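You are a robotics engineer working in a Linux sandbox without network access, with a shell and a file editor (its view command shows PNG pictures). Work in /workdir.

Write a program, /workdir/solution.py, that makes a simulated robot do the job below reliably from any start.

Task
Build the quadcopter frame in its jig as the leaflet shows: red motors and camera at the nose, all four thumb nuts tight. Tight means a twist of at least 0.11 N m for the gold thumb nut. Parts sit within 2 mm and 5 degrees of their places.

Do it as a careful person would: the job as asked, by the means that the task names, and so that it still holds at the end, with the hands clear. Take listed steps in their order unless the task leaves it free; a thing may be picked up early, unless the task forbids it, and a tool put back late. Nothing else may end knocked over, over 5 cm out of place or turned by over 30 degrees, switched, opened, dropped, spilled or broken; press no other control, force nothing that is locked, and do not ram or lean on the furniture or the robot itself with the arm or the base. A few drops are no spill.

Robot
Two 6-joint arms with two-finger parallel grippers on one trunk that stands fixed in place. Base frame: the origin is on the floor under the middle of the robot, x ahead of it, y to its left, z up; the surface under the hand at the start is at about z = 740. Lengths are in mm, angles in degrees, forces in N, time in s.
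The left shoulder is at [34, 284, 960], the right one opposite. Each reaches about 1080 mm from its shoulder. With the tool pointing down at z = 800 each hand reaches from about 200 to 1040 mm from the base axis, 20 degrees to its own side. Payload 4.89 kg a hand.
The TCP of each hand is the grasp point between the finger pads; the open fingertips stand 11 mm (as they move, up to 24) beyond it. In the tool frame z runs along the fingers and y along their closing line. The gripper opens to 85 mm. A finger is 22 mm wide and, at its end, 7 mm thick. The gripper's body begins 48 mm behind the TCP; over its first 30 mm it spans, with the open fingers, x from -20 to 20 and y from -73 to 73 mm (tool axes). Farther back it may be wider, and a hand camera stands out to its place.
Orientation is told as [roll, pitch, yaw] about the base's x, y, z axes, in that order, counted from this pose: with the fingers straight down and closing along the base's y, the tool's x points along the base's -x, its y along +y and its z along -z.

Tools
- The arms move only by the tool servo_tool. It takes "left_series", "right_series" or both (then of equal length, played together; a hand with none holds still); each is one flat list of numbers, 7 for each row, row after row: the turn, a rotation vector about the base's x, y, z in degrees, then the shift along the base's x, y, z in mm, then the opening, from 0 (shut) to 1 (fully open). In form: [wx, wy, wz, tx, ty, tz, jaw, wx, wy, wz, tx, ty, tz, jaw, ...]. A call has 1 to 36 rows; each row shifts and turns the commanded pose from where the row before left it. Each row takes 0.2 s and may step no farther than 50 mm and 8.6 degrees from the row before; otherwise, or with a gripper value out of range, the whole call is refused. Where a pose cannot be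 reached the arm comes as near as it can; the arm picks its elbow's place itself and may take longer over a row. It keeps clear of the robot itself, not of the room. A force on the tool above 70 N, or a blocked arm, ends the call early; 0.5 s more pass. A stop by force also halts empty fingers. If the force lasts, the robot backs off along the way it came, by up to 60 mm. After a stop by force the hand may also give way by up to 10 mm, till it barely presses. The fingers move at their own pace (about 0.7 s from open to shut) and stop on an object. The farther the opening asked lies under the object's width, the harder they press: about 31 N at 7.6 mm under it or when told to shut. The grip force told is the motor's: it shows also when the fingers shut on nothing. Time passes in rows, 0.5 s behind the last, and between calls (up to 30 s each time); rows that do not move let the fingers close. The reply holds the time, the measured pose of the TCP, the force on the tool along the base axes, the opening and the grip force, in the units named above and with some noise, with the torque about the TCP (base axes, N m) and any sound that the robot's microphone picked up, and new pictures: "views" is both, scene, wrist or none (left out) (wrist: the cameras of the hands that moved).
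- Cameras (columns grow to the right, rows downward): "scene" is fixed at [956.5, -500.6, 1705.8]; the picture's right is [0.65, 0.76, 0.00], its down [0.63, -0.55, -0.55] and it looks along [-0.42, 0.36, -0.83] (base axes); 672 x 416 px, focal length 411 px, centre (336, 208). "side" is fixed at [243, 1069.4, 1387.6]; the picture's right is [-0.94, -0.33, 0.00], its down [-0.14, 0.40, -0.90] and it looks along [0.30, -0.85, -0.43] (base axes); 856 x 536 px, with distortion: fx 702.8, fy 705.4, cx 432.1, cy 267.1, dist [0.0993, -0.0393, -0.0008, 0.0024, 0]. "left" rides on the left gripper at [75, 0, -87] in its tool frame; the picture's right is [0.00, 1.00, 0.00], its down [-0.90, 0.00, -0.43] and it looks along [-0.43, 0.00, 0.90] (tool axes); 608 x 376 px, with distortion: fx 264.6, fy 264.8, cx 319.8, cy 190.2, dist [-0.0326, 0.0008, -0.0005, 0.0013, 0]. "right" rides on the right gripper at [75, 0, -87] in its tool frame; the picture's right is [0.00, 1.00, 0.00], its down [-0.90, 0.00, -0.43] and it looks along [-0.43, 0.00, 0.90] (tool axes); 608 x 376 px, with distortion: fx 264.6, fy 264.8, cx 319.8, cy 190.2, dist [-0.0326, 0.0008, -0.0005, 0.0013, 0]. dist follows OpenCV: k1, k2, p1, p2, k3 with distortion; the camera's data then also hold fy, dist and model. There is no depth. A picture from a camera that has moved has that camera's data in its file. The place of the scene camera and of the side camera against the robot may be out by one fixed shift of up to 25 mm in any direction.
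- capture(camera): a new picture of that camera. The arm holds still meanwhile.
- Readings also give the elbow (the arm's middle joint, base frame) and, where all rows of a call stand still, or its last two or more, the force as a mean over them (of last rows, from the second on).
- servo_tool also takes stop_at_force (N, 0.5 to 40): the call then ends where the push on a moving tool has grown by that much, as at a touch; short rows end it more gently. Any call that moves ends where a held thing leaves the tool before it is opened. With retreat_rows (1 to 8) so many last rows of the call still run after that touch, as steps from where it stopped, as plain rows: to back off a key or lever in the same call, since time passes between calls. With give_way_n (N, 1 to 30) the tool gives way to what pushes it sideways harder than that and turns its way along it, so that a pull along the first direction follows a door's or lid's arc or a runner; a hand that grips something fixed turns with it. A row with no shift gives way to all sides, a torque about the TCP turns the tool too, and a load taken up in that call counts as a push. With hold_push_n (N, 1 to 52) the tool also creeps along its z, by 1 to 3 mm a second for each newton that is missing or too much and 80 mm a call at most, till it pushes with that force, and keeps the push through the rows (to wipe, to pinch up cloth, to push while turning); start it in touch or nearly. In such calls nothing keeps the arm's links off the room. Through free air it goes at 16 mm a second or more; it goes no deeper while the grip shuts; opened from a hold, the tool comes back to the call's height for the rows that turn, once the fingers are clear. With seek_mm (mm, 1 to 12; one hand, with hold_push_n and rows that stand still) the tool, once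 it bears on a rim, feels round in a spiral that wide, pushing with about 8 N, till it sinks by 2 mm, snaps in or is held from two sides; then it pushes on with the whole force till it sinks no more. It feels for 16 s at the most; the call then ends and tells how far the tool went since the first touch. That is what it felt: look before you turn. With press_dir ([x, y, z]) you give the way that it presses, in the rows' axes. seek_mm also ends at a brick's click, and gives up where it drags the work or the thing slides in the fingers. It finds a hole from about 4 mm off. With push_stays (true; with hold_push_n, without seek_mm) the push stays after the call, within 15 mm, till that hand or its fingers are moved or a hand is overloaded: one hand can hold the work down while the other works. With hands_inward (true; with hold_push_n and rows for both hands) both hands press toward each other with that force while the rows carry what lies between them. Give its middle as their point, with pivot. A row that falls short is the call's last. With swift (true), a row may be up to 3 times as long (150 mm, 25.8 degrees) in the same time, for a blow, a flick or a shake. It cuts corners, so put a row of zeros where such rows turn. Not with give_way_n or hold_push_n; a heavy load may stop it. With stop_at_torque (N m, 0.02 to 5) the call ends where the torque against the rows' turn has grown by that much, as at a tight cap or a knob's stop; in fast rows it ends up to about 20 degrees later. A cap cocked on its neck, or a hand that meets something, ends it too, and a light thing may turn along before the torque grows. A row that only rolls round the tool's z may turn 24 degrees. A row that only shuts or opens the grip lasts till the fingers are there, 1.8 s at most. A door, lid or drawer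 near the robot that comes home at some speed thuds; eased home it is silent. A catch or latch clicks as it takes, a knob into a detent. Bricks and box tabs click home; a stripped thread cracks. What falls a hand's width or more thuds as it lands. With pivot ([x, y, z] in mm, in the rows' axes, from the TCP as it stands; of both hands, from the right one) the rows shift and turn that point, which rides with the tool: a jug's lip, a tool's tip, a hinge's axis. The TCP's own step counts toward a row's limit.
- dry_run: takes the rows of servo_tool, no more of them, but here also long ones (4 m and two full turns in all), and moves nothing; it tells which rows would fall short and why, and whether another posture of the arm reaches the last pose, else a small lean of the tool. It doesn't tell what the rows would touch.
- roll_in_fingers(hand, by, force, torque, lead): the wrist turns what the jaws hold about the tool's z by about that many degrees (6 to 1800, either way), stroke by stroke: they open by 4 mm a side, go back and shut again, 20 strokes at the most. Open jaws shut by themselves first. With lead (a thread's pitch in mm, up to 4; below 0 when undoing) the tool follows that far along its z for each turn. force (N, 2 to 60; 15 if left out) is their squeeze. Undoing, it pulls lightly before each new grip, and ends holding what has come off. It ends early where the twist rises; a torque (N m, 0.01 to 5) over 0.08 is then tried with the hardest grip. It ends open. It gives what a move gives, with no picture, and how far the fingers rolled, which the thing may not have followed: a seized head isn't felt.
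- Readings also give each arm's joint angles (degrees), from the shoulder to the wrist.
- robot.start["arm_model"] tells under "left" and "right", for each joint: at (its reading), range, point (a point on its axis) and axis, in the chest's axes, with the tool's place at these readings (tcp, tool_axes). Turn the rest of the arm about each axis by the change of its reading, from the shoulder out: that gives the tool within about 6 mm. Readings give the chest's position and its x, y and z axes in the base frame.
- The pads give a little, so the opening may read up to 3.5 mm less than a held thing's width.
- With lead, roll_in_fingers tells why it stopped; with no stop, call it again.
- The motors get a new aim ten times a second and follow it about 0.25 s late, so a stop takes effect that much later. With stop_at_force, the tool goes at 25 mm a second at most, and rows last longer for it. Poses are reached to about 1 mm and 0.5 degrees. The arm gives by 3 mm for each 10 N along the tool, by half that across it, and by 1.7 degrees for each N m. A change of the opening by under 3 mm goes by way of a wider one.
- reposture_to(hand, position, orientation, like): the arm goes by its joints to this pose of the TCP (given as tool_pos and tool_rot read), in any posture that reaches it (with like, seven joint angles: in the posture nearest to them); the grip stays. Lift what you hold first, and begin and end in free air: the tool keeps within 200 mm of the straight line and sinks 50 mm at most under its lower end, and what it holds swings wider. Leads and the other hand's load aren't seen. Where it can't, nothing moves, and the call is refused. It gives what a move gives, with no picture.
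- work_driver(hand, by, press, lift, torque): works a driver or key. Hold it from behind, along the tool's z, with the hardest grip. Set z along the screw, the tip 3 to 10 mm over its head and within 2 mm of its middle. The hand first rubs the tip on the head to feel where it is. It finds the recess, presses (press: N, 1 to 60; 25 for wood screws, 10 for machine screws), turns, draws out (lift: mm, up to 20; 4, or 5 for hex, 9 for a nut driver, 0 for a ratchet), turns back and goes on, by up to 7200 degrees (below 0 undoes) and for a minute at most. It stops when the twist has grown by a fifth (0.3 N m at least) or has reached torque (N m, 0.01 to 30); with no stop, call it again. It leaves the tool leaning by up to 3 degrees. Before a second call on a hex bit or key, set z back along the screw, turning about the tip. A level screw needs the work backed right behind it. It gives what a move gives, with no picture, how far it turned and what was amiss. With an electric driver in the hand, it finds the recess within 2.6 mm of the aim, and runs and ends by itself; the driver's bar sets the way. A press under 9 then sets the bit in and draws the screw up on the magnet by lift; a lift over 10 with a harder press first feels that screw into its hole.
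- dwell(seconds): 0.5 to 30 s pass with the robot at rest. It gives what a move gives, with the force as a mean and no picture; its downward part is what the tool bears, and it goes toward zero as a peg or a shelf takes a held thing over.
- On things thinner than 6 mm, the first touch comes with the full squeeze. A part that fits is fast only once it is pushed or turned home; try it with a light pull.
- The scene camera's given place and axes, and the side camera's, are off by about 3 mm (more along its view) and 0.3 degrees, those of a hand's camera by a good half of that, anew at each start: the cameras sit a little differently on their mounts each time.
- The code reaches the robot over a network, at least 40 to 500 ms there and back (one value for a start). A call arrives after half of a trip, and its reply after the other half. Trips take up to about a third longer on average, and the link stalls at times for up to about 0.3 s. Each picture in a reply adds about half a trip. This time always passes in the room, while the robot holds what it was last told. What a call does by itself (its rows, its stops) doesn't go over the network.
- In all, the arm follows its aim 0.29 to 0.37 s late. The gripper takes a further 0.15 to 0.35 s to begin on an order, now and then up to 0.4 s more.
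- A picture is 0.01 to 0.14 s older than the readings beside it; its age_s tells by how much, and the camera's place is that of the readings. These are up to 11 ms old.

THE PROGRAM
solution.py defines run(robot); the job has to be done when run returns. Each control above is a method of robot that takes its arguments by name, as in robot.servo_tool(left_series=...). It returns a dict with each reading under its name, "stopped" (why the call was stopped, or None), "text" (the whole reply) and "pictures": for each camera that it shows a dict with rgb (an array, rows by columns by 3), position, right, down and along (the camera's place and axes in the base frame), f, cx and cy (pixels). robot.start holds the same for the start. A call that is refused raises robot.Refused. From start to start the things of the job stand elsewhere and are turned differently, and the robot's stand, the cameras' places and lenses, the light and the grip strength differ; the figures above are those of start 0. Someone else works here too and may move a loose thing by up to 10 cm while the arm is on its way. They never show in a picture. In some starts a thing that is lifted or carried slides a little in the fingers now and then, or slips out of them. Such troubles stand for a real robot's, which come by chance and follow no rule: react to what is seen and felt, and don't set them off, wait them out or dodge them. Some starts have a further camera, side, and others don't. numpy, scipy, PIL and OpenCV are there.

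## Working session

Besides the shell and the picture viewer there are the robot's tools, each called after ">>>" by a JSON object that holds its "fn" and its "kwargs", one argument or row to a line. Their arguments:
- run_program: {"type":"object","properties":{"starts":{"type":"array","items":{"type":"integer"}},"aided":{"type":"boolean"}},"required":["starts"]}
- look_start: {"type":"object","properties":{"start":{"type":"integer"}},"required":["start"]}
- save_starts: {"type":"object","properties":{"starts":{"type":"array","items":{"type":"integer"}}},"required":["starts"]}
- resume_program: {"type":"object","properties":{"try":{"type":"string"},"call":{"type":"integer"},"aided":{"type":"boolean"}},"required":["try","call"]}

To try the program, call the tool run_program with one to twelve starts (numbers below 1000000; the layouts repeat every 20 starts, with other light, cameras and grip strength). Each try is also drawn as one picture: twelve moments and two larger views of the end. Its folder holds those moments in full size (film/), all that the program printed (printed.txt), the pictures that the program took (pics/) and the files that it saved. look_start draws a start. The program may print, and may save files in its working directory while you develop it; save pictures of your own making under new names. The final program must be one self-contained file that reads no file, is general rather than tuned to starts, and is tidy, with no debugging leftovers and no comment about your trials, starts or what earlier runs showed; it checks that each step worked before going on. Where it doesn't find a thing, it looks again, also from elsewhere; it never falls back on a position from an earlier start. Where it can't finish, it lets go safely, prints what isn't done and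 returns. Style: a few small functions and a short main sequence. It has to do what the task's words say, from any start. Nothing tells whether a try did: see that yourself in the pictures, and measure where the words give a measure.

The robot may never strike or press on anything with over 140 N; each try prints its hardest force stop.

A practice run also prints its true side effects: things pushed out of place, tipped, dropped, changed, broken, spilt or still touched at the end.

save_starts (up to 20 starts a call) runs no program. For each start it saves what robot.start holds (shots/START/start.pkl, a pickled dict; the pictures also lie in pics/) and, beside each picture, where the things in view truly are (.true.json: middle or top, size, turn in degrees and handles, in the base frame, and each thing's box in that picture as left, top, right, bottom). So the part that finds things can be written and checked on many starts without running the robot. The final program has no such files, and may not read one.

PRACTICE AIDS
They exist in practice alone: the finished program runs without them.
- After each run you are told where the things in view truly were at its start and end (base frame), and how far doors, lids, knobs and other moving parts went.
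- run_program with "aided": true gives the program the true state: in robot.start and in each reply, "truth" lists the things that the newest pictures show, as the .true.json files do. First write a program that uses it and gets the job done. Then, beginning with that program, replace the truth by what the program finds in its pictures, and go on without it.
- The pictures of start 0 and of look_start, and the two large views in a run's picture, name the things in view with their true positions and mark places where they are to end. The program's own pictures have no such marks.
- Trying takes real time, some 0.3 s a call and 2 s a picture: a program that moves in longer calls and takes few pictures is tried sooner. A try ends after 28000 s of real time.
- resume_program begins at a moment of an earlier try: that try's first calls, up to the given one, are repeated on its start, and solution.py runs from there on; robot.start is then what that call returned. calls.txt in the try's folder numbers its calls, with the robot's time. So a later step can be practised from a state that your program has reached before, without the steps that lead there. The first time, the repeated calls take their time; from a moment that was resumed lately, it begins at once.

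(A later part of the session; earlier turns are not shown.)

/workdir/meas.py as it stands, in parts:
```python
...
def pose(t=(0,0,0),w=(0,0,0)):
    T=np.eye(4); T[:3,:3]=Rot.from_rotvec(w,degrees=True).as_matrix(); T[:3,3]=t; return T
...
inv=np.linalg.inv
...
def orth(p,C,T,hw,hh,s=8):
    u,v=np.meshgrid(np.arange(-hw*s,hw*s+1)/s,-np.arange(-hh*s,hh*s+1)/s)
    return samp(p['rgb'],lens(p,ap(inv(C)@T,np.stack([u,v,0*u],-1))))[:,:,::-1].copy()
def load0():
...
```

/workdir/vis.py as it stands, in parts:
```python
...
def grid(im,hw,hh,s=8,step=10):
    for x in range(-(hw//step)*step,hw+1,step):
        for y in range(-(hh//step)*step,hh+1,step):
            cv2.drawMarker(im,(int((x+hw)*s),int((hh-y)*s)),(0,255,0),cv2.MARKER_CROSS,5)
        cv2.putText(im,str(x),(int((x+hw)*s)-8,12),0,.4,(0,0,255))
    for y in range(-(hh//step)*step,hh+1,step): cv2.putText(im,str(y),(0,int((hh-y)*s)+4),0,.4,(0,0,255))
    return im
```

View /workdir/my/o.png

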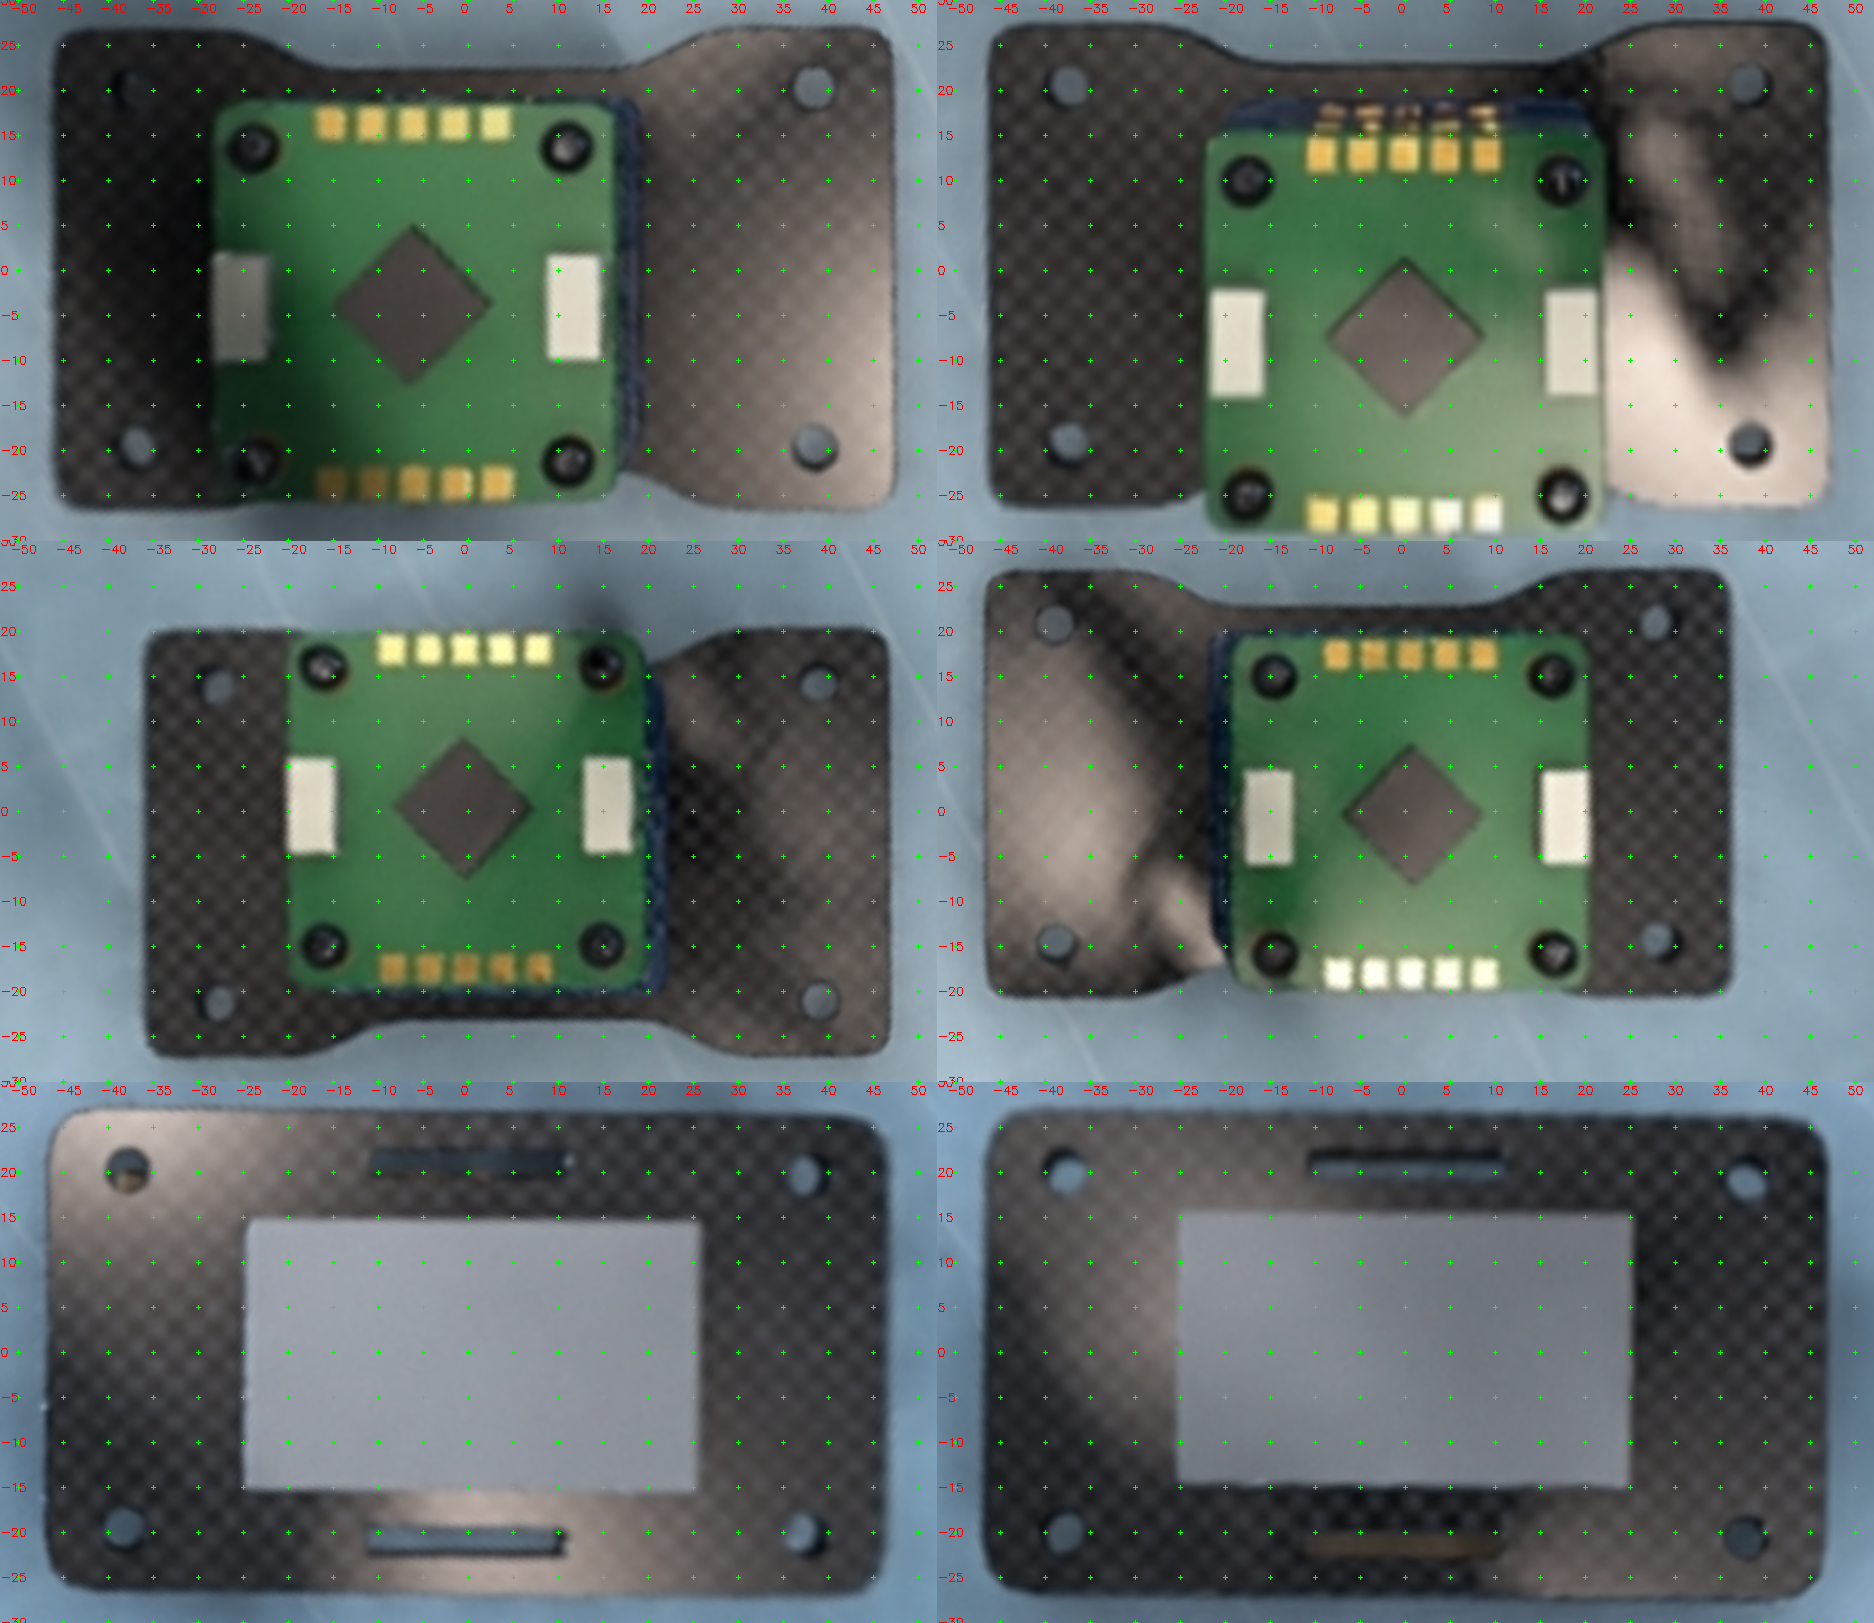

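View /workdir/my/o2.png

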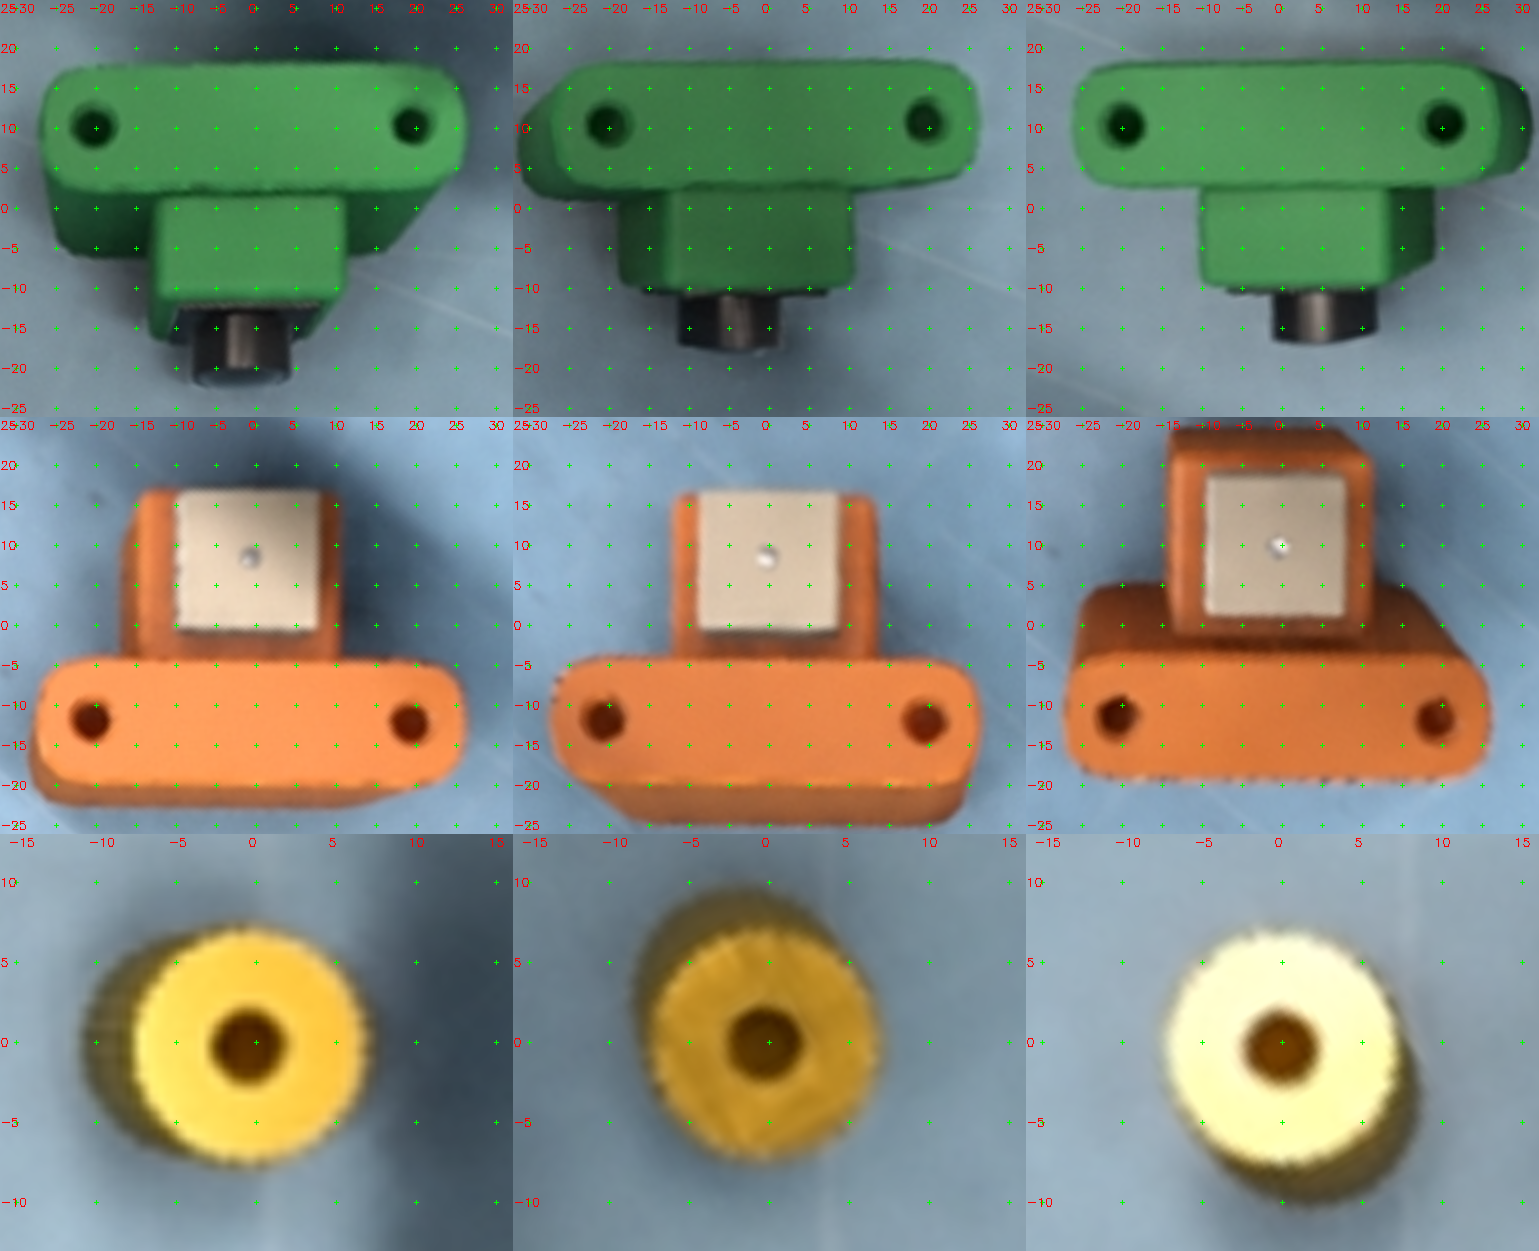

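```bash
cd /workdir && python3 -c "
from meas import *
o=load0()
def ov(n,T,hw,hh,s,st=5): return grid(orth(o[n],o[n]['C'],T,hw,hh,s),hw,hh,s,st)
N=[n for n in o if 'leftjig' in n]
a=grid(np.median([orth(o[n],o[n]['C'],pose([577.85,-60.1,763]),80,48,8) for n in N],0).astype(np.uint8),80,48,8,5)
b=np.hstack([ov('lefttilt90',pose([578+38,-80,785],[90,0,0]),16,24,16,2),ov('lefttilt-90',pose([578-38,-40,785],[90,0,0]),16,24,16,2)])
c=ov('jaw0.7',pose([578,-60,752]),150,150,2,20)
c2=ov('leftjig60',pose([578,-60,752]),150,150,2,20)
W=np.zeros((1540,1900,3),np.uint8); W[:a.shape[0],:a.shape[1]]=a; W[770:770+b.shape[0],:b.shape[1]]=b; W[:601,1290:1891]=c;W[770:1371,1290:1891]=c2
cv2.imwrite('my/o.png',W)
"
```

```text
(no output)
```

View /workdir/my/o.png

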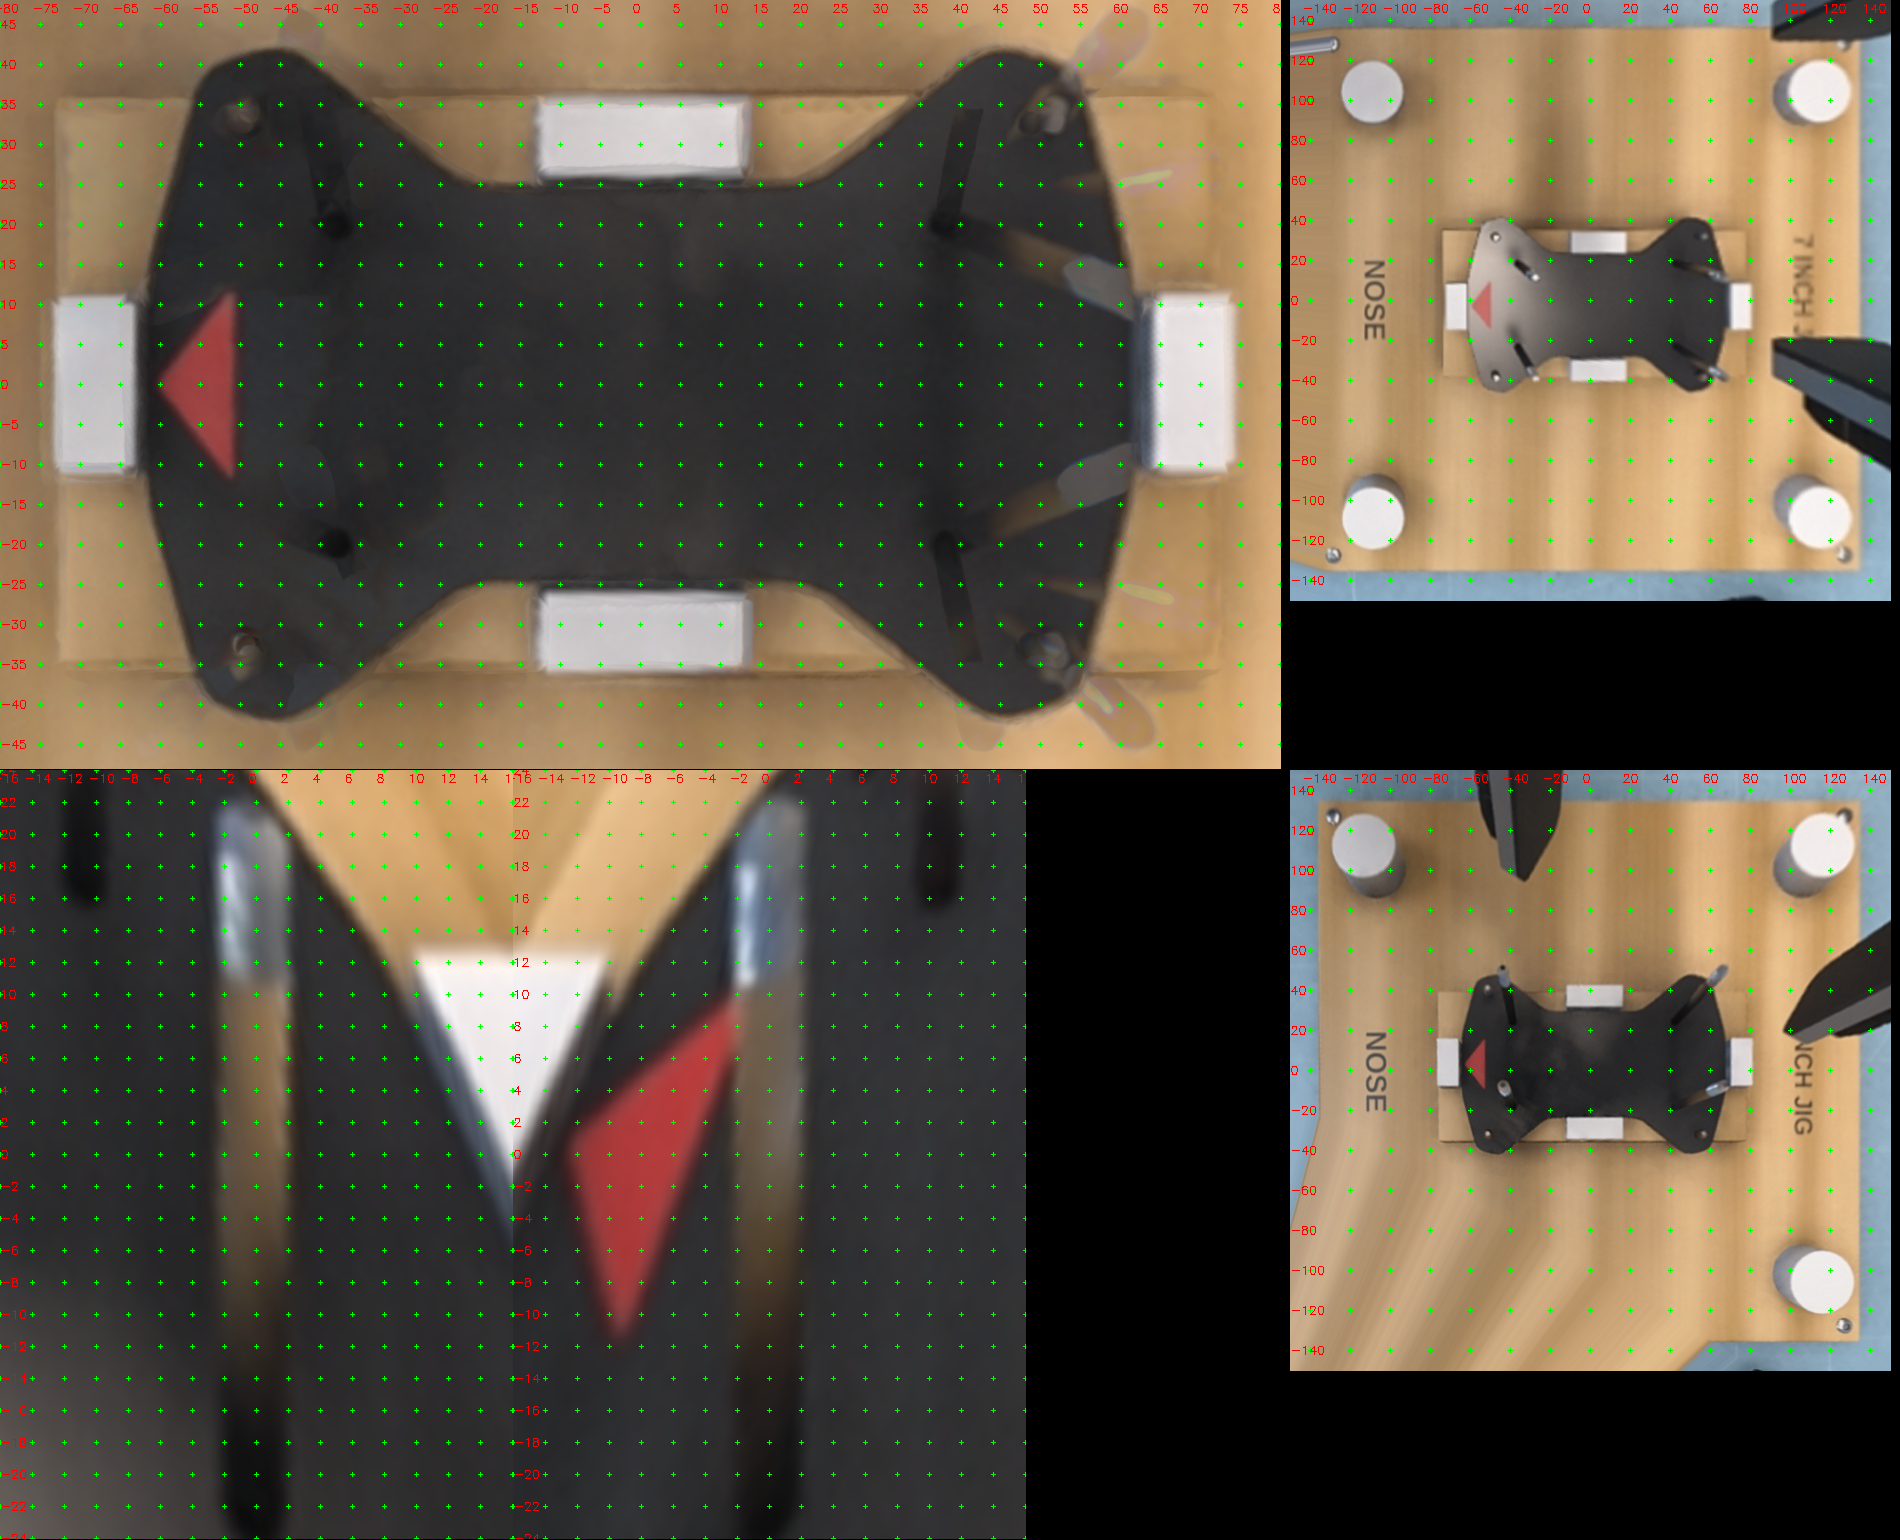

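```bash
mkdir -p /workdir/src && cd /workdir && cat > src/a_geometry.py <<'E'
"""Builds the quadcopter frame in its jig, in the leaflet's order.

Each hand camera is calibrated on the jig. Parts are found by their colours and measured by
fitting their outlines to a picture's edges: on the table, in the fingers and on the frame.
Lengths are in mm, angles in degrees, forces in N; a pose is a 4 x 4 matrix.
"""
from dataclasses import dataclass

import cv2
import numpy as np
from numpy.linalg import inv, norm
from scipy.optimize import least_squares
from scipy.spatial.transform import Rotation


class Trouble(Exception):
    """A step that could not be done."""


# ---------------------------------------------------------------- poses

def pose(shift=(0, 0, 0), turn=(0, 0, 0)):
    result = np.eye(4)
    result[:3, :3] = Rotation.from_rotvec(turn, degrees=True).as_matrix()
    result[:3, 3] = shift
    return result


def flat(x=0.0, y=0.0, z=0.0, yaw=0.0):
    return pose((x, y, z), (0, 0, yaw))


def apply(frame, points):
    return np.asarray(points, float) @ frame[:3, :3].T + frame[:3, 3]


def turn_of(frame):
    return Rotation.from_matrix(frame[:3, :3]).as_rotvec(degrees=True)


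def yaw_of(frame):
    return np.degrees(np.arctan2(frame[1, 0], frame[0, 0]))


def tilt_of(frame):
    return np.degrees(np.arccos(np.clip(frame[2, 2], -1, 1)))


def at_height(frame, z):
    return flat(z=z - frame[2, 3]) @ frame


def apart(one, other):
    """The level distance between two poses."""
    return norm(one[:2, 3] - other[:2, 3])


def wrap(angle):
    return (angle + 180) % 360 - 180


def unit(vectors):
    return vectors / (norm(vectors, axis=-1, keepdims=True) + 1e-9)


# ---------------------------------------------------------------- shapes

def polygon(corners, rounding=0.3):
    """An anticlockwise outline with rounded corners."""
    corners = np.array(corners, float)
    before = corners + rounding * unit(np.roll(corners, 1, 0) - corners)
    after = corners + rounding * unit(np.roll(corners, -1, 0) - corners)
    t = np.linspace(0, 1, 7)[:, None, None]
    curves = (1 - t) ** 2 * before + 2 * t * (1 - t) * corners + t ** 2 * after
    return curves.transpose(1, 0, 2).reshape(-1, 2)


def mirrored(upper, rounding=0.3):
    """An outline given by its half at y > 0, in the order of rising x."""
    return polygon([(x, -y) for x, y in upper] + upper[::-1], rounding)


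def oblong(x0, x1, half_width, rounding=0.3, y=0.0):
    return mirrored([(x0, half_width), (x1, half_width)], rounding) + (0, y)


def disc(x, y, radius):
    angles = np.linspace(0, 2 * np.pi, 36, endpoint=False)
    return np.c_[x + radius * np.cos(angles), y + radius * np.sin(angles)]


@dataclass
class Prism:
    """An upright piece of a shape, or a hole in it. Its rim is sampled every `step` mm."""
    outline: np.ndarray
    bottom: float
    top: float
    step: float = 1.5
    hole: bool = False

    def rim(self):
        """Rows of x, y, the normal toward the air, bottom and top."""
        ring = np.vstack([self.outline, self.outline[:1]])
        run = np.r_[0, np.cumsum(norm(np.diff(ring, axis=0), axis=1))]
        stations = np.linspace(0, run[-1], int(run[-1] / self.step), endpoint=False)
        behind, here, ahead = (
            np.stack([np.interp((stations + lead) % run[-1], run, axis) for axis in ring.T], 1)
            for lead in (-0.4, 0, 0.4))
        normals = unit(ahead - behind)[:, ::-1] * ((-1, 1) if self.hole else (1, -1))
        return np.c_[here, normals, np.tile((self.bottom, self.top), (len(here), 1))]


class Shape:
    """A rigid thing made of prisms, listed from the bottom up."""
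    CELLS_PER_MM = 4

    def __init__(self, *prisms):
        self.rims = np.vstack([prism.rim() for prism in prisms])
        corners = np.vstack([prism.outline for prism in prisms])
        self.corner = corners.min(0) - 1
        size = ((corners.max(0) + 1 - self.corner) * self.CELLS_PER_MM).astype(int)
        self.tops = np.full(size[::-1], -1e3, np.float32)
        for prism in prisms:
            cells = np.round((prism.outline - self.corner) * self.CELLS_PER_MM).astype(np.int32)
            cv2.fillPoly(self.tops, [cells], -1e3 if prism.hole else prism.top)

    def top_at(self, points):
        cells = np.round((points[..., :2] - self.corner) * self.CELLS_PER_MM).astype(int)
        cells = np.clip(cells, 0, np.array(self.tops.shape[::-1]) - 1)
        return self.tops[cells[..., 1], cells[..., 0]]

    def edges(self, eye):
        """Points and directions of the edges seen from the point `eye`."""
        place, normal, bottom, top = np.split(self.rims, [2, 4, 5], axis=1)
        upper, lower = np.c_[place, top], np.c_[place, bottom]
        facing = ((eye[:2] - place) * normal).sum(1) > 0
        wall_seen = facing & (norm(unit(upper - eye) - unit(lower - eye), axis=1) > 0.025)
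        points = np.vstack([upper[~facing | wall_seen], lower[facing]])
        normal = np.vstack([normal[~facing | wall_seen], normal[facing]])
        beside = points + np.c_[0.5 * normal, np.full(len(points), 0.2)]
        rays = beside[:, None] + unit(eye - beside)[:, None] * np.arange(0, 45, 1.5)[:, None]
        seen = (self.top_at(rays) < rays[..., 2]).all(1)
        return points[seen], np.c_[-normal[:, 1], normal[:, 0], np.zeros(len(points))][seen]


CORNERS = [(1, 1), (1, -1), (-1, 1), (-1, -1)]
STUDS = [(38 * sx, 20 * sy) for sx, sy in CORNERS]


def holes(places, bottom, top, radius=2.5):
    return [Prism(disc(x, y, radius), bottom, top, 1.0, hole=True) for x, y in places]


# The jig's frame lies on the table under its middle, with x toward the tail.
JIG = Shape(
    Prism(oblong(-135, 135, 135), 0, 10, 12),
    Prism(oblong(-72, 72, 35), 10, 20, np.inf),
    Prism(mirrored([(-62, 9), (-54.5, 39.5), (-44, 43), (-22, 24.8),
                    (22, 24.8), (44, 43), (54.5, 39.5), (62, 9)], 5), 20, 22.5, 3),
    Prism(polygon([(-60.5, 0), (-50.9, -12.5), (-50.9, 12.5)]), 22.8, 22.8),
    *[Prism(disc(107.45 * sx, 102.7 * sy, 14.8), 10, 22.5, 3) for sx, sy in CORNERS],
    *[Prism(oblong(x - 4.9, x + 4.9, 10.9), 20, 26.2, 2) for x in (-67.4, 67.4)],
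    *[Prism(oblong(-12.9, 12.9, 4.9, y=y), 20, 26.2, 2) for y in (-30.4, 30.4)])
ARM = Shape(
    Prism(mirrored([(-8.8, 7.9), (26, 7.9), (36, 6.5), (86, 6.5), (103, 17), (121, 17), (133, 7)],
                   4), 0, 5),
    *holes([(0, 0), (17, 0)], 0, 5),
    Prism(oblong(39, 47, 5, 1), 5, 8.5, 1.0),
    Prism(oblong(66.5, 77.5, 6.5), 5, 7, np.inf),
    Prism(disc(114, 0, 16.5), 6, 25, 3))
STACK = Shape(
    Prism(mirrored([(-46.8, 26.8), (-26, 26.8), (-18, 22), (18, 22), (26, 26.8), (46.8, 26.8)], 4),
          0, 2),
    *holes(STUDS, 0, 2),
    Prism(oblong(-19.8, 19.8, 19.8, 4), 16, 17.5),
    *[Prism(oblong(x - 2.5, x + 2.5, 5), 17.5, 20.5) for x in (-16, 16)])
DECK = Shape(
    Prism(oblong(-46.8, 46.8, 26.8, 7), 0, 2),
    *holes(STUDS, 0, 2),
    Prism(oblong(-25, 25, 15), 2, 3.5))
MOUNT_BAR = [Prism(oblong(-7.7, 7.7, 26.7, 7), 0.5, 25.7), *holes([(0, 20), (0, -20)], 0, 25.7, 2.6)]
CAMERA_MOUNT = Shape(
    Prism(oblong(20, 28, 6), 7, 17, np.inf), Prism(oblong(6, 20.5, 12, 1.5), 1, 24), *MOUNT_BAR)
TAIL_MOUNT = Shape(
    Prism(oblong(6, 31.5, 13, 2), 1, 19.5), Prism(oblong(11.8, 29.8, 9), 20, 24), *MOUNT_BAR)
NUT = Shape(Prism(disc(0, 0, 7.3), 0, 12, 1.0), *holes([(0, 0)], 0, 12, 2.3))
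E
cat > src/b_vision.py <<'E'


# ---------------------------------------------------------------- measuring in pictures

OPPONENT_COLOURS = np.array([[0.33, 0.34, 0.33], [0.7, -0.7, 0], [0.45, 0.45, -0.9]], np.float32)


def tip_depth(opening):
    """How far the fingertips reach beyond the TCP: they swing on their links."""
    return np.sqrt(57.1 ** 2 - (opening / 2 - 4.9) ** 2) - 32.7


def gripper_boxes(opening):
    """The gripper as boxes (low corner, high corner) in the hand's frame, z upward."""
    half, tip = opening / 2, -tip_depth(opening)
    side = [((-12, half - 0.5, tip - 0.5), (12, half + 9, tip + 40)),
            ((-9, half + 7, tip + 7), (9, half + 17, tip + 40)),
            ((-21, half - 3, tip + 34), (21, half + 36, 60)),
            ((-21, half - 22, tip + 45), (21, half + 36, 60))]
    other_side = [((a[0], -b[1], a[2]), (b[0], -a[1], b[2])) for a, b in side]
    return np.array(side + other_side + [((-32, -45, 44), (32, 45, 80))])


def sample(image, pixels):
    """The image's values at a 2-D array of pixels."""
    pixels = pixels.astype(np.float32)
    return cv2.remap(image, pixels[..., 0], pixels[..., 1], cv2.INTER_CUBIC,
                     borderMode=cv2.BORDER_REPLICATE)


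class View:
    """A hand camera's picture, with the hand's pose and opening and the camera's pose on it."""

    def __init__(self, picture, hand, eye, opening):
        self.rgb, self.hand, self.eye, self.opening = picture["rgb"], hand, eye, opening
        self.focal = np.array([picture["f"], picture.get("fy", picture["f"])])
        self.centre = np.array([picture["cx"], picture["cy"]])
        self.dist = picture.get("dist", np.zeros(5))
        self.smooth = cv2.GaussianBlur(self.rgb.astype(np.float32), (0, 0), 0.7)
        self.opponent = self.smooth @ OPPONENT_COLOURS.T

    @property
    def camera(self):
        return self.hand @ self.eye

    def distort(self, ideal):
        k1, k2, p1, p2, k3 = self.dist
        x, y = ideal[..., 0], ideal[..., 1]
        r = x * x + y * y
        gain = 1 + r * (k1 + r * (k2 + r * k3))
        return np.stack([x * gain + 2 * p1 * x * y + p2 * (r + 2 * x * x),
                         y * gain + 2 * p2 * x * y + p1 * (r + 2 * y * y)], -1)

    def pixels(self, points):
        local = apply(inv(self.camera), points)
        ideal = np.clip(local[..., :2] / np.maximum(local[..., 2:], 1), -2, 2)
        return self.distort(ideal) * self.focal + self.centre

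    def on_level(self, pixels, z):
        """Where the pixels' rays meet the height z."""
        ideal = seen = (np.asarray(pixels, float) - self.centre) / self.focal
        for _ in range(6):
            ideal = ideal + seen - self.distort(ideal)
        rays = ideal @ self.camera[:3, :2].T + self.camera[:3, 2]
        return self.camera[:3, 3] + rays * (z - self.camera[2, 3]) / np.minimum(rays[..., 2:], -0.05)

    def shows(self, points):
        """Which points lie inside the picture and not behind the gripper."""
        pixels = self.pixels(points)
        inside = ((pixels > 3) & (pixels < np.array(self.rgb.shape[1::-1]) - 4)).all(-1)
        rays = apply(inv(self.hand), points) - self.eye[:3, 3] + 1e-9
        for box in gripper_boxes(self.opening):
            cuts = (box - self.eye[:3, 3]) / rays[..., None, :]
            inside &= np.maximum(cuts.min(-2).max(-1), 0) >= np.minimum(cuts.max(-2).min(-1), 1)
        return inside

    def outline(self, shape, where):
        """The shape's visible edge points, their pixels, and the edges' normals in the picture."""
        points, along = shape.edges((inv(where) @ self.camera)[:3, 3])
        shown = self.shows(apply(where, points))
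        points, along = points[shown], along[shown]
        pixels = self.pixels(apply(where, points))
        ahead = self.pixels(apply(where, points + 0.1 * along))
        return points, pixels, unit(ahead - pixels)[:, ::-1] * (1, -1)

    def edges_near(self, pixels, normals, reach):
        """The distance along each normal to the likeliest edge in reach; NaN where there is none."""
        if not len(pixels):
            return np.zeros(0)
        steps = np.arange(-reach - 1, reach + 1.1, 0.5)
        profiles = sample(self.opponent, pixels[:, None] + normals[:, None] * steps[:, None])
        slope = norm(profiles[:, 2:] - profiles[:, :-2], axis=-1)
        before, here, after = slope[:, :-2], slope[:, 1:-1], slope[:, 2:]
        steps = steps[2:-2]
        peak = (here >= before) & (here > after) & (here > 2.5 + 0.025 * profiles[:, 2:-2, 0])
        best = np.arange(len(pixels)), (peak * here * np.exp(-0.7 * (steps / reach) ** 2)).argmax(1)
        fine = 0.25 * (before - after) / np.minimum(before - 2 * here + after, -1e-6)
        return np.where(peak[best], steps[best[1]] + fine[best], np.nan)

    def support(self, shape, where):
        """The share of the shape's visible outline that lies on edges."""
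        _, pixels, normals = self.outline(shape, where)
        return np.sum(np.abs(self.edges_near(pixels, normals, 2)) < 1) / max(len(pixels), 30)


def fit_edges(views, shape, place, spread, reaches):
    """The values for which place(values) lays the shape on the views' edges.

    Each value is expected within about its `spread` of zero.
    """
    spread = np.array(spread, float)
    scaled = np.zeros(len(spread))
    for reach in reaches:
        where, matches = place(scaled * spread), []
        for view in views:
            points, pixels, normals = view.outline(shape, where)
            offsets = view.edges_near(pixels, normals, reach)
            found = np.isfinite(offsets)
            targets = pixels + normals * offsets[:, None]
            matches.append((view, points[found], targets[found], normals[found]))

        def misfit(trial):
            moved = place(trial * spread)
            errors = np.concatenate([((view.pixels(apply(moved, points)) - targets) * normals).sum(1)
                                     for view, points, targets, normals in matches])
            softened = np.sign(errors) * np.sqrt(np.log1p((4 * errors / reach) ** 2)) * reach / 4
            return np.r_[softened, trial]

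        scaled = least_squares(misfit, scaled, method="lm", ftol=1e-4).x
    return scaled * spread


def measure(view, shape, guess, spread, reaches=(5, 3, 2, 2)):
    """Refines a shape's pose, free by `spread`: shifts and turns about its own axes."""
    def place(values):
        return guess @ pose(values[:3], values[3:])
    return place(fit_edges([view], shape, place, spread, reaches))
E
cat > dev.py <<'E'
import glob,pickle,os
os.environ['OMP_NUM_THREADS']='1'; os.environ['OPENBLAS_NUM_THREADS']='1'
for f in sorted(glob.glob('/workdir/src/[a-y]_*.py')): exec(compile(open(f).read(),f,'exec'))
np.set_printoptions(precision=2,suppress=True,linewidth=170)
def fmt(T): return np.r_[T[:3,3],Rotation.from_matrix(T[:3,:3]).as_euler('xyz',degrees=True)]
def draw(v,shape,T,size=470,pad=14,label=''):
    pts,px,n=v.outline(shape,T); off=v.edges_near(px,n,2)
    if not len(px): return np.zeros((size,size,3),np.uint8)
    lo,hi=px.min(0)-pad,px.max(0)+pad; s=size/max(hi-lo); c=(lo+hi)/2
    M=np.array([[-s,0,size/2+s*c[0]],[0,-s,size/2+s*c[1]]])
    im=cv2.warpAffine(np.ascontiguousarray(v.rgb[:,:,::-1]),M,(size,size),flags=cv2.INTER_CUBIC)
    for p,o in zip(px@M[:,:2].T+M[:,2],off): cv2.circle(im,(int(p[0]*16),int(p[1]*16)),16,(0,255,0) if abs(o)<1 else (255,0,255),-1,cv2.LINE_AA,4)
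    cv2.putText(im,label,(3,14),0,.5,(0,0,0),3); cv2.putText(im,label,(3,14),0,.5,(0,255,255),1)
    return im
def sheet(ims,cols,path='/workdir/my/o.png'):
    ims=list(ims); ims+=[np.zeros_like(ims[0])]*(-len(ims)%cols)
    cv2.imwrite(path,np.vstack([np.hstack(ims[i:i+cols]) for i in range(0,len(ims),cols)]))
E
cat > t1.py <<'E'
from dev import *
import meas
o=meas.load0(); D=np.diag([-1.,1,-1,1])
V={n:View(p,p['T']@D,inv(p['T']@D)@p['C'],p.get('w',85)) for n,p in o.items()}
G={'arm':(ARM,flat(569,144,740,-2)@flat(-62.5)),'stack':(STACK,flat(612,338,740,152)),'deck':(DECK,flat(489,-404,754,-38)),'cam':(CAMERA_MOUNT,flat(800,232,740,-68)@flat(0,10.5,0,-90)),'tail':(TAIL_MOUNT,flat(589,-558,740,-50)@flat(0,-12,0,90)),'nut':(NUT,flat(652,217,740))}
ims=[]
for k,(S,g) in G.items():
    for i,n in enumerate([n for n in V if n.startswith(k)]):
        T=measure(V[n],S,g,[5,5,.01,.01,.01,5]); T6=measure(V[n],S,g,[5,5,5,5,5,5])
        print(n,fmt(inv(g)@T)[[0,1,5]],round(V[n].support(S,T),2),fmt(inv(g)@T6))
        if i in(0,2): ims.append(draw(V[n],S,T,label=n))
g=flat(578,-60,740)
for n in ('leftjig0','lefttilt90'):
    T=measure(V[n],JIG,g,[5]*6); print(fmt(T),V[n].support(JIG,T)); ims.append(draw(V[n],JIG,T))
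for n in ('lefthi','jaw0.2'):
    v=V[n]; px=np.stack(np.meshgrid(np.arange(608),np.arange(376)),-1); m=v.shows(v.on_level(px,740))
    im=v.rgb[:,:,::-1].copy(); im[~m,2]=150; ims.append(cv2.resize(im[::-1,::-1],(470,470)))
sheet(ims,4)
E
time python3 t1.py
```

```text
arm0 [ 0.15 -0.2  -0.11] 0.9 [ 0.23 -0.29  1.2  -0.98  1.15 -0.12]
arm-60 [ 0.21 -0.13 -0.18] 0.87 [ 0.27 -0.04  0.34  0.33  0.99 -0.41]
arm60 [-0.28 -0.11 -0.11] 0.92 [-0.22 -0.22  0.33 -0.93  0.56  0.  ]
arm120 [-0.59 -0.24 -0.09] 0.77 [-0.84 -0.05 -0.98 -1.38 -1.15 -0.37]
stack0 [ 0.28 -0.12 -0.08] 0.63 [ 0.29  0.27  1.51  1.45 -1.87  0.24]
stack-60 [ 0.22 -0.07  0.18] 0.75 [ 0.41 -0.38  1.83 -1.33 -1.8  -0.01]
stack60 [0.34 0.47 0.22] 0.84 [ 0.39  0.67  0.77 -0.06 -0.14  0.28]
stack120 [ 0.26 -0.02  0.09] 0.67 [-0.17  0.3   1.92  1.63  1.71 -0.01]
deck0 [ 0.25  0.08 -0.51] 0.95 [ 0.13 -0.12  0.73  0.13  0.53 -0.38]
deck60 [-0.07  0.13 -0.51] 0.93 [ 0.02 -0.22  0.82 -0.39  0.06 -0.52]
deck-60 [ 0.1  -0.17 -0.36] 0.95 [-0.07 -0.07  0.59  0.2   0.25 -0.38]
deck-120 [ 0.05 -0.15 -0.5 ] 0.9 [ 0.16  0.06  0.85  1.29  0.35 -0.81]
cam0 [ 0.21 -0.49  0.46] 0.94 [ 0.41 -0.72  0.76 -0.41  0.37  0.55]
cam-60 [-0.21 -0.33  0.87] 0.91 [ 0.05 -0.38  0.46  0.37 -0.53  0.52]
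cam60 [0.07 0.21 0.54] 0.92 [ 0.33  0.44  1.17 -0.08  0.43  0.52]
cam120 [-0.29  0.32  0.3 ] 0.88 [-0.11  0.37  0.49 -0.31 -0.43  0.54]
tail0 [-0.16  0.67 -0.5 ] 0.91 [-0.33  0.79  1.01 -0.42 -0.17 -0.54]
tail60 [-0.02  0.62 -0.49] 0.88 [-0.28  0.28  1.2  -0.28 -0.37 -0.55]
tail-60 [ 0.22  0.64 -0.54] 0.93 [ 0.4   0.8   1.04 -0.61 -0.17 -0.42]
tail-120 [ 0.48  0.67 -0.3 ] 0.92 [ 0.53  0.86  0.98  0.25  0.88 -0.52]
nut0 [-0.43 -0.25  4.53] 0.99 [ 1.06 -0.28 -2.94 -0.09 -1.92 -0.01]
nut-60 [-0.25 -0.14  7.35] 0.97 [ 0.44 -1.62 -4.06 -1.25 -0.41 -0.02]
nut60 [-0.1  -0.29 -4.77] 1.0 [ 0.6   1.09 -3.67  0.87 -0.01 -0.02]
nut120 [-0.09 -0.31  5.42] 1.0 [-0.91  1.08 -3.78  0.91  0.55  0.04]
[577.86 -59.64 740.19   0.85  -0.09   0.07] 0.8100358422939068
[577.83 -61.19 741.28  -0.29   0.03   0.06] 0.9289617486338798
real	0m3.440s
user	0m2.997s
sys	0m0.418s
```

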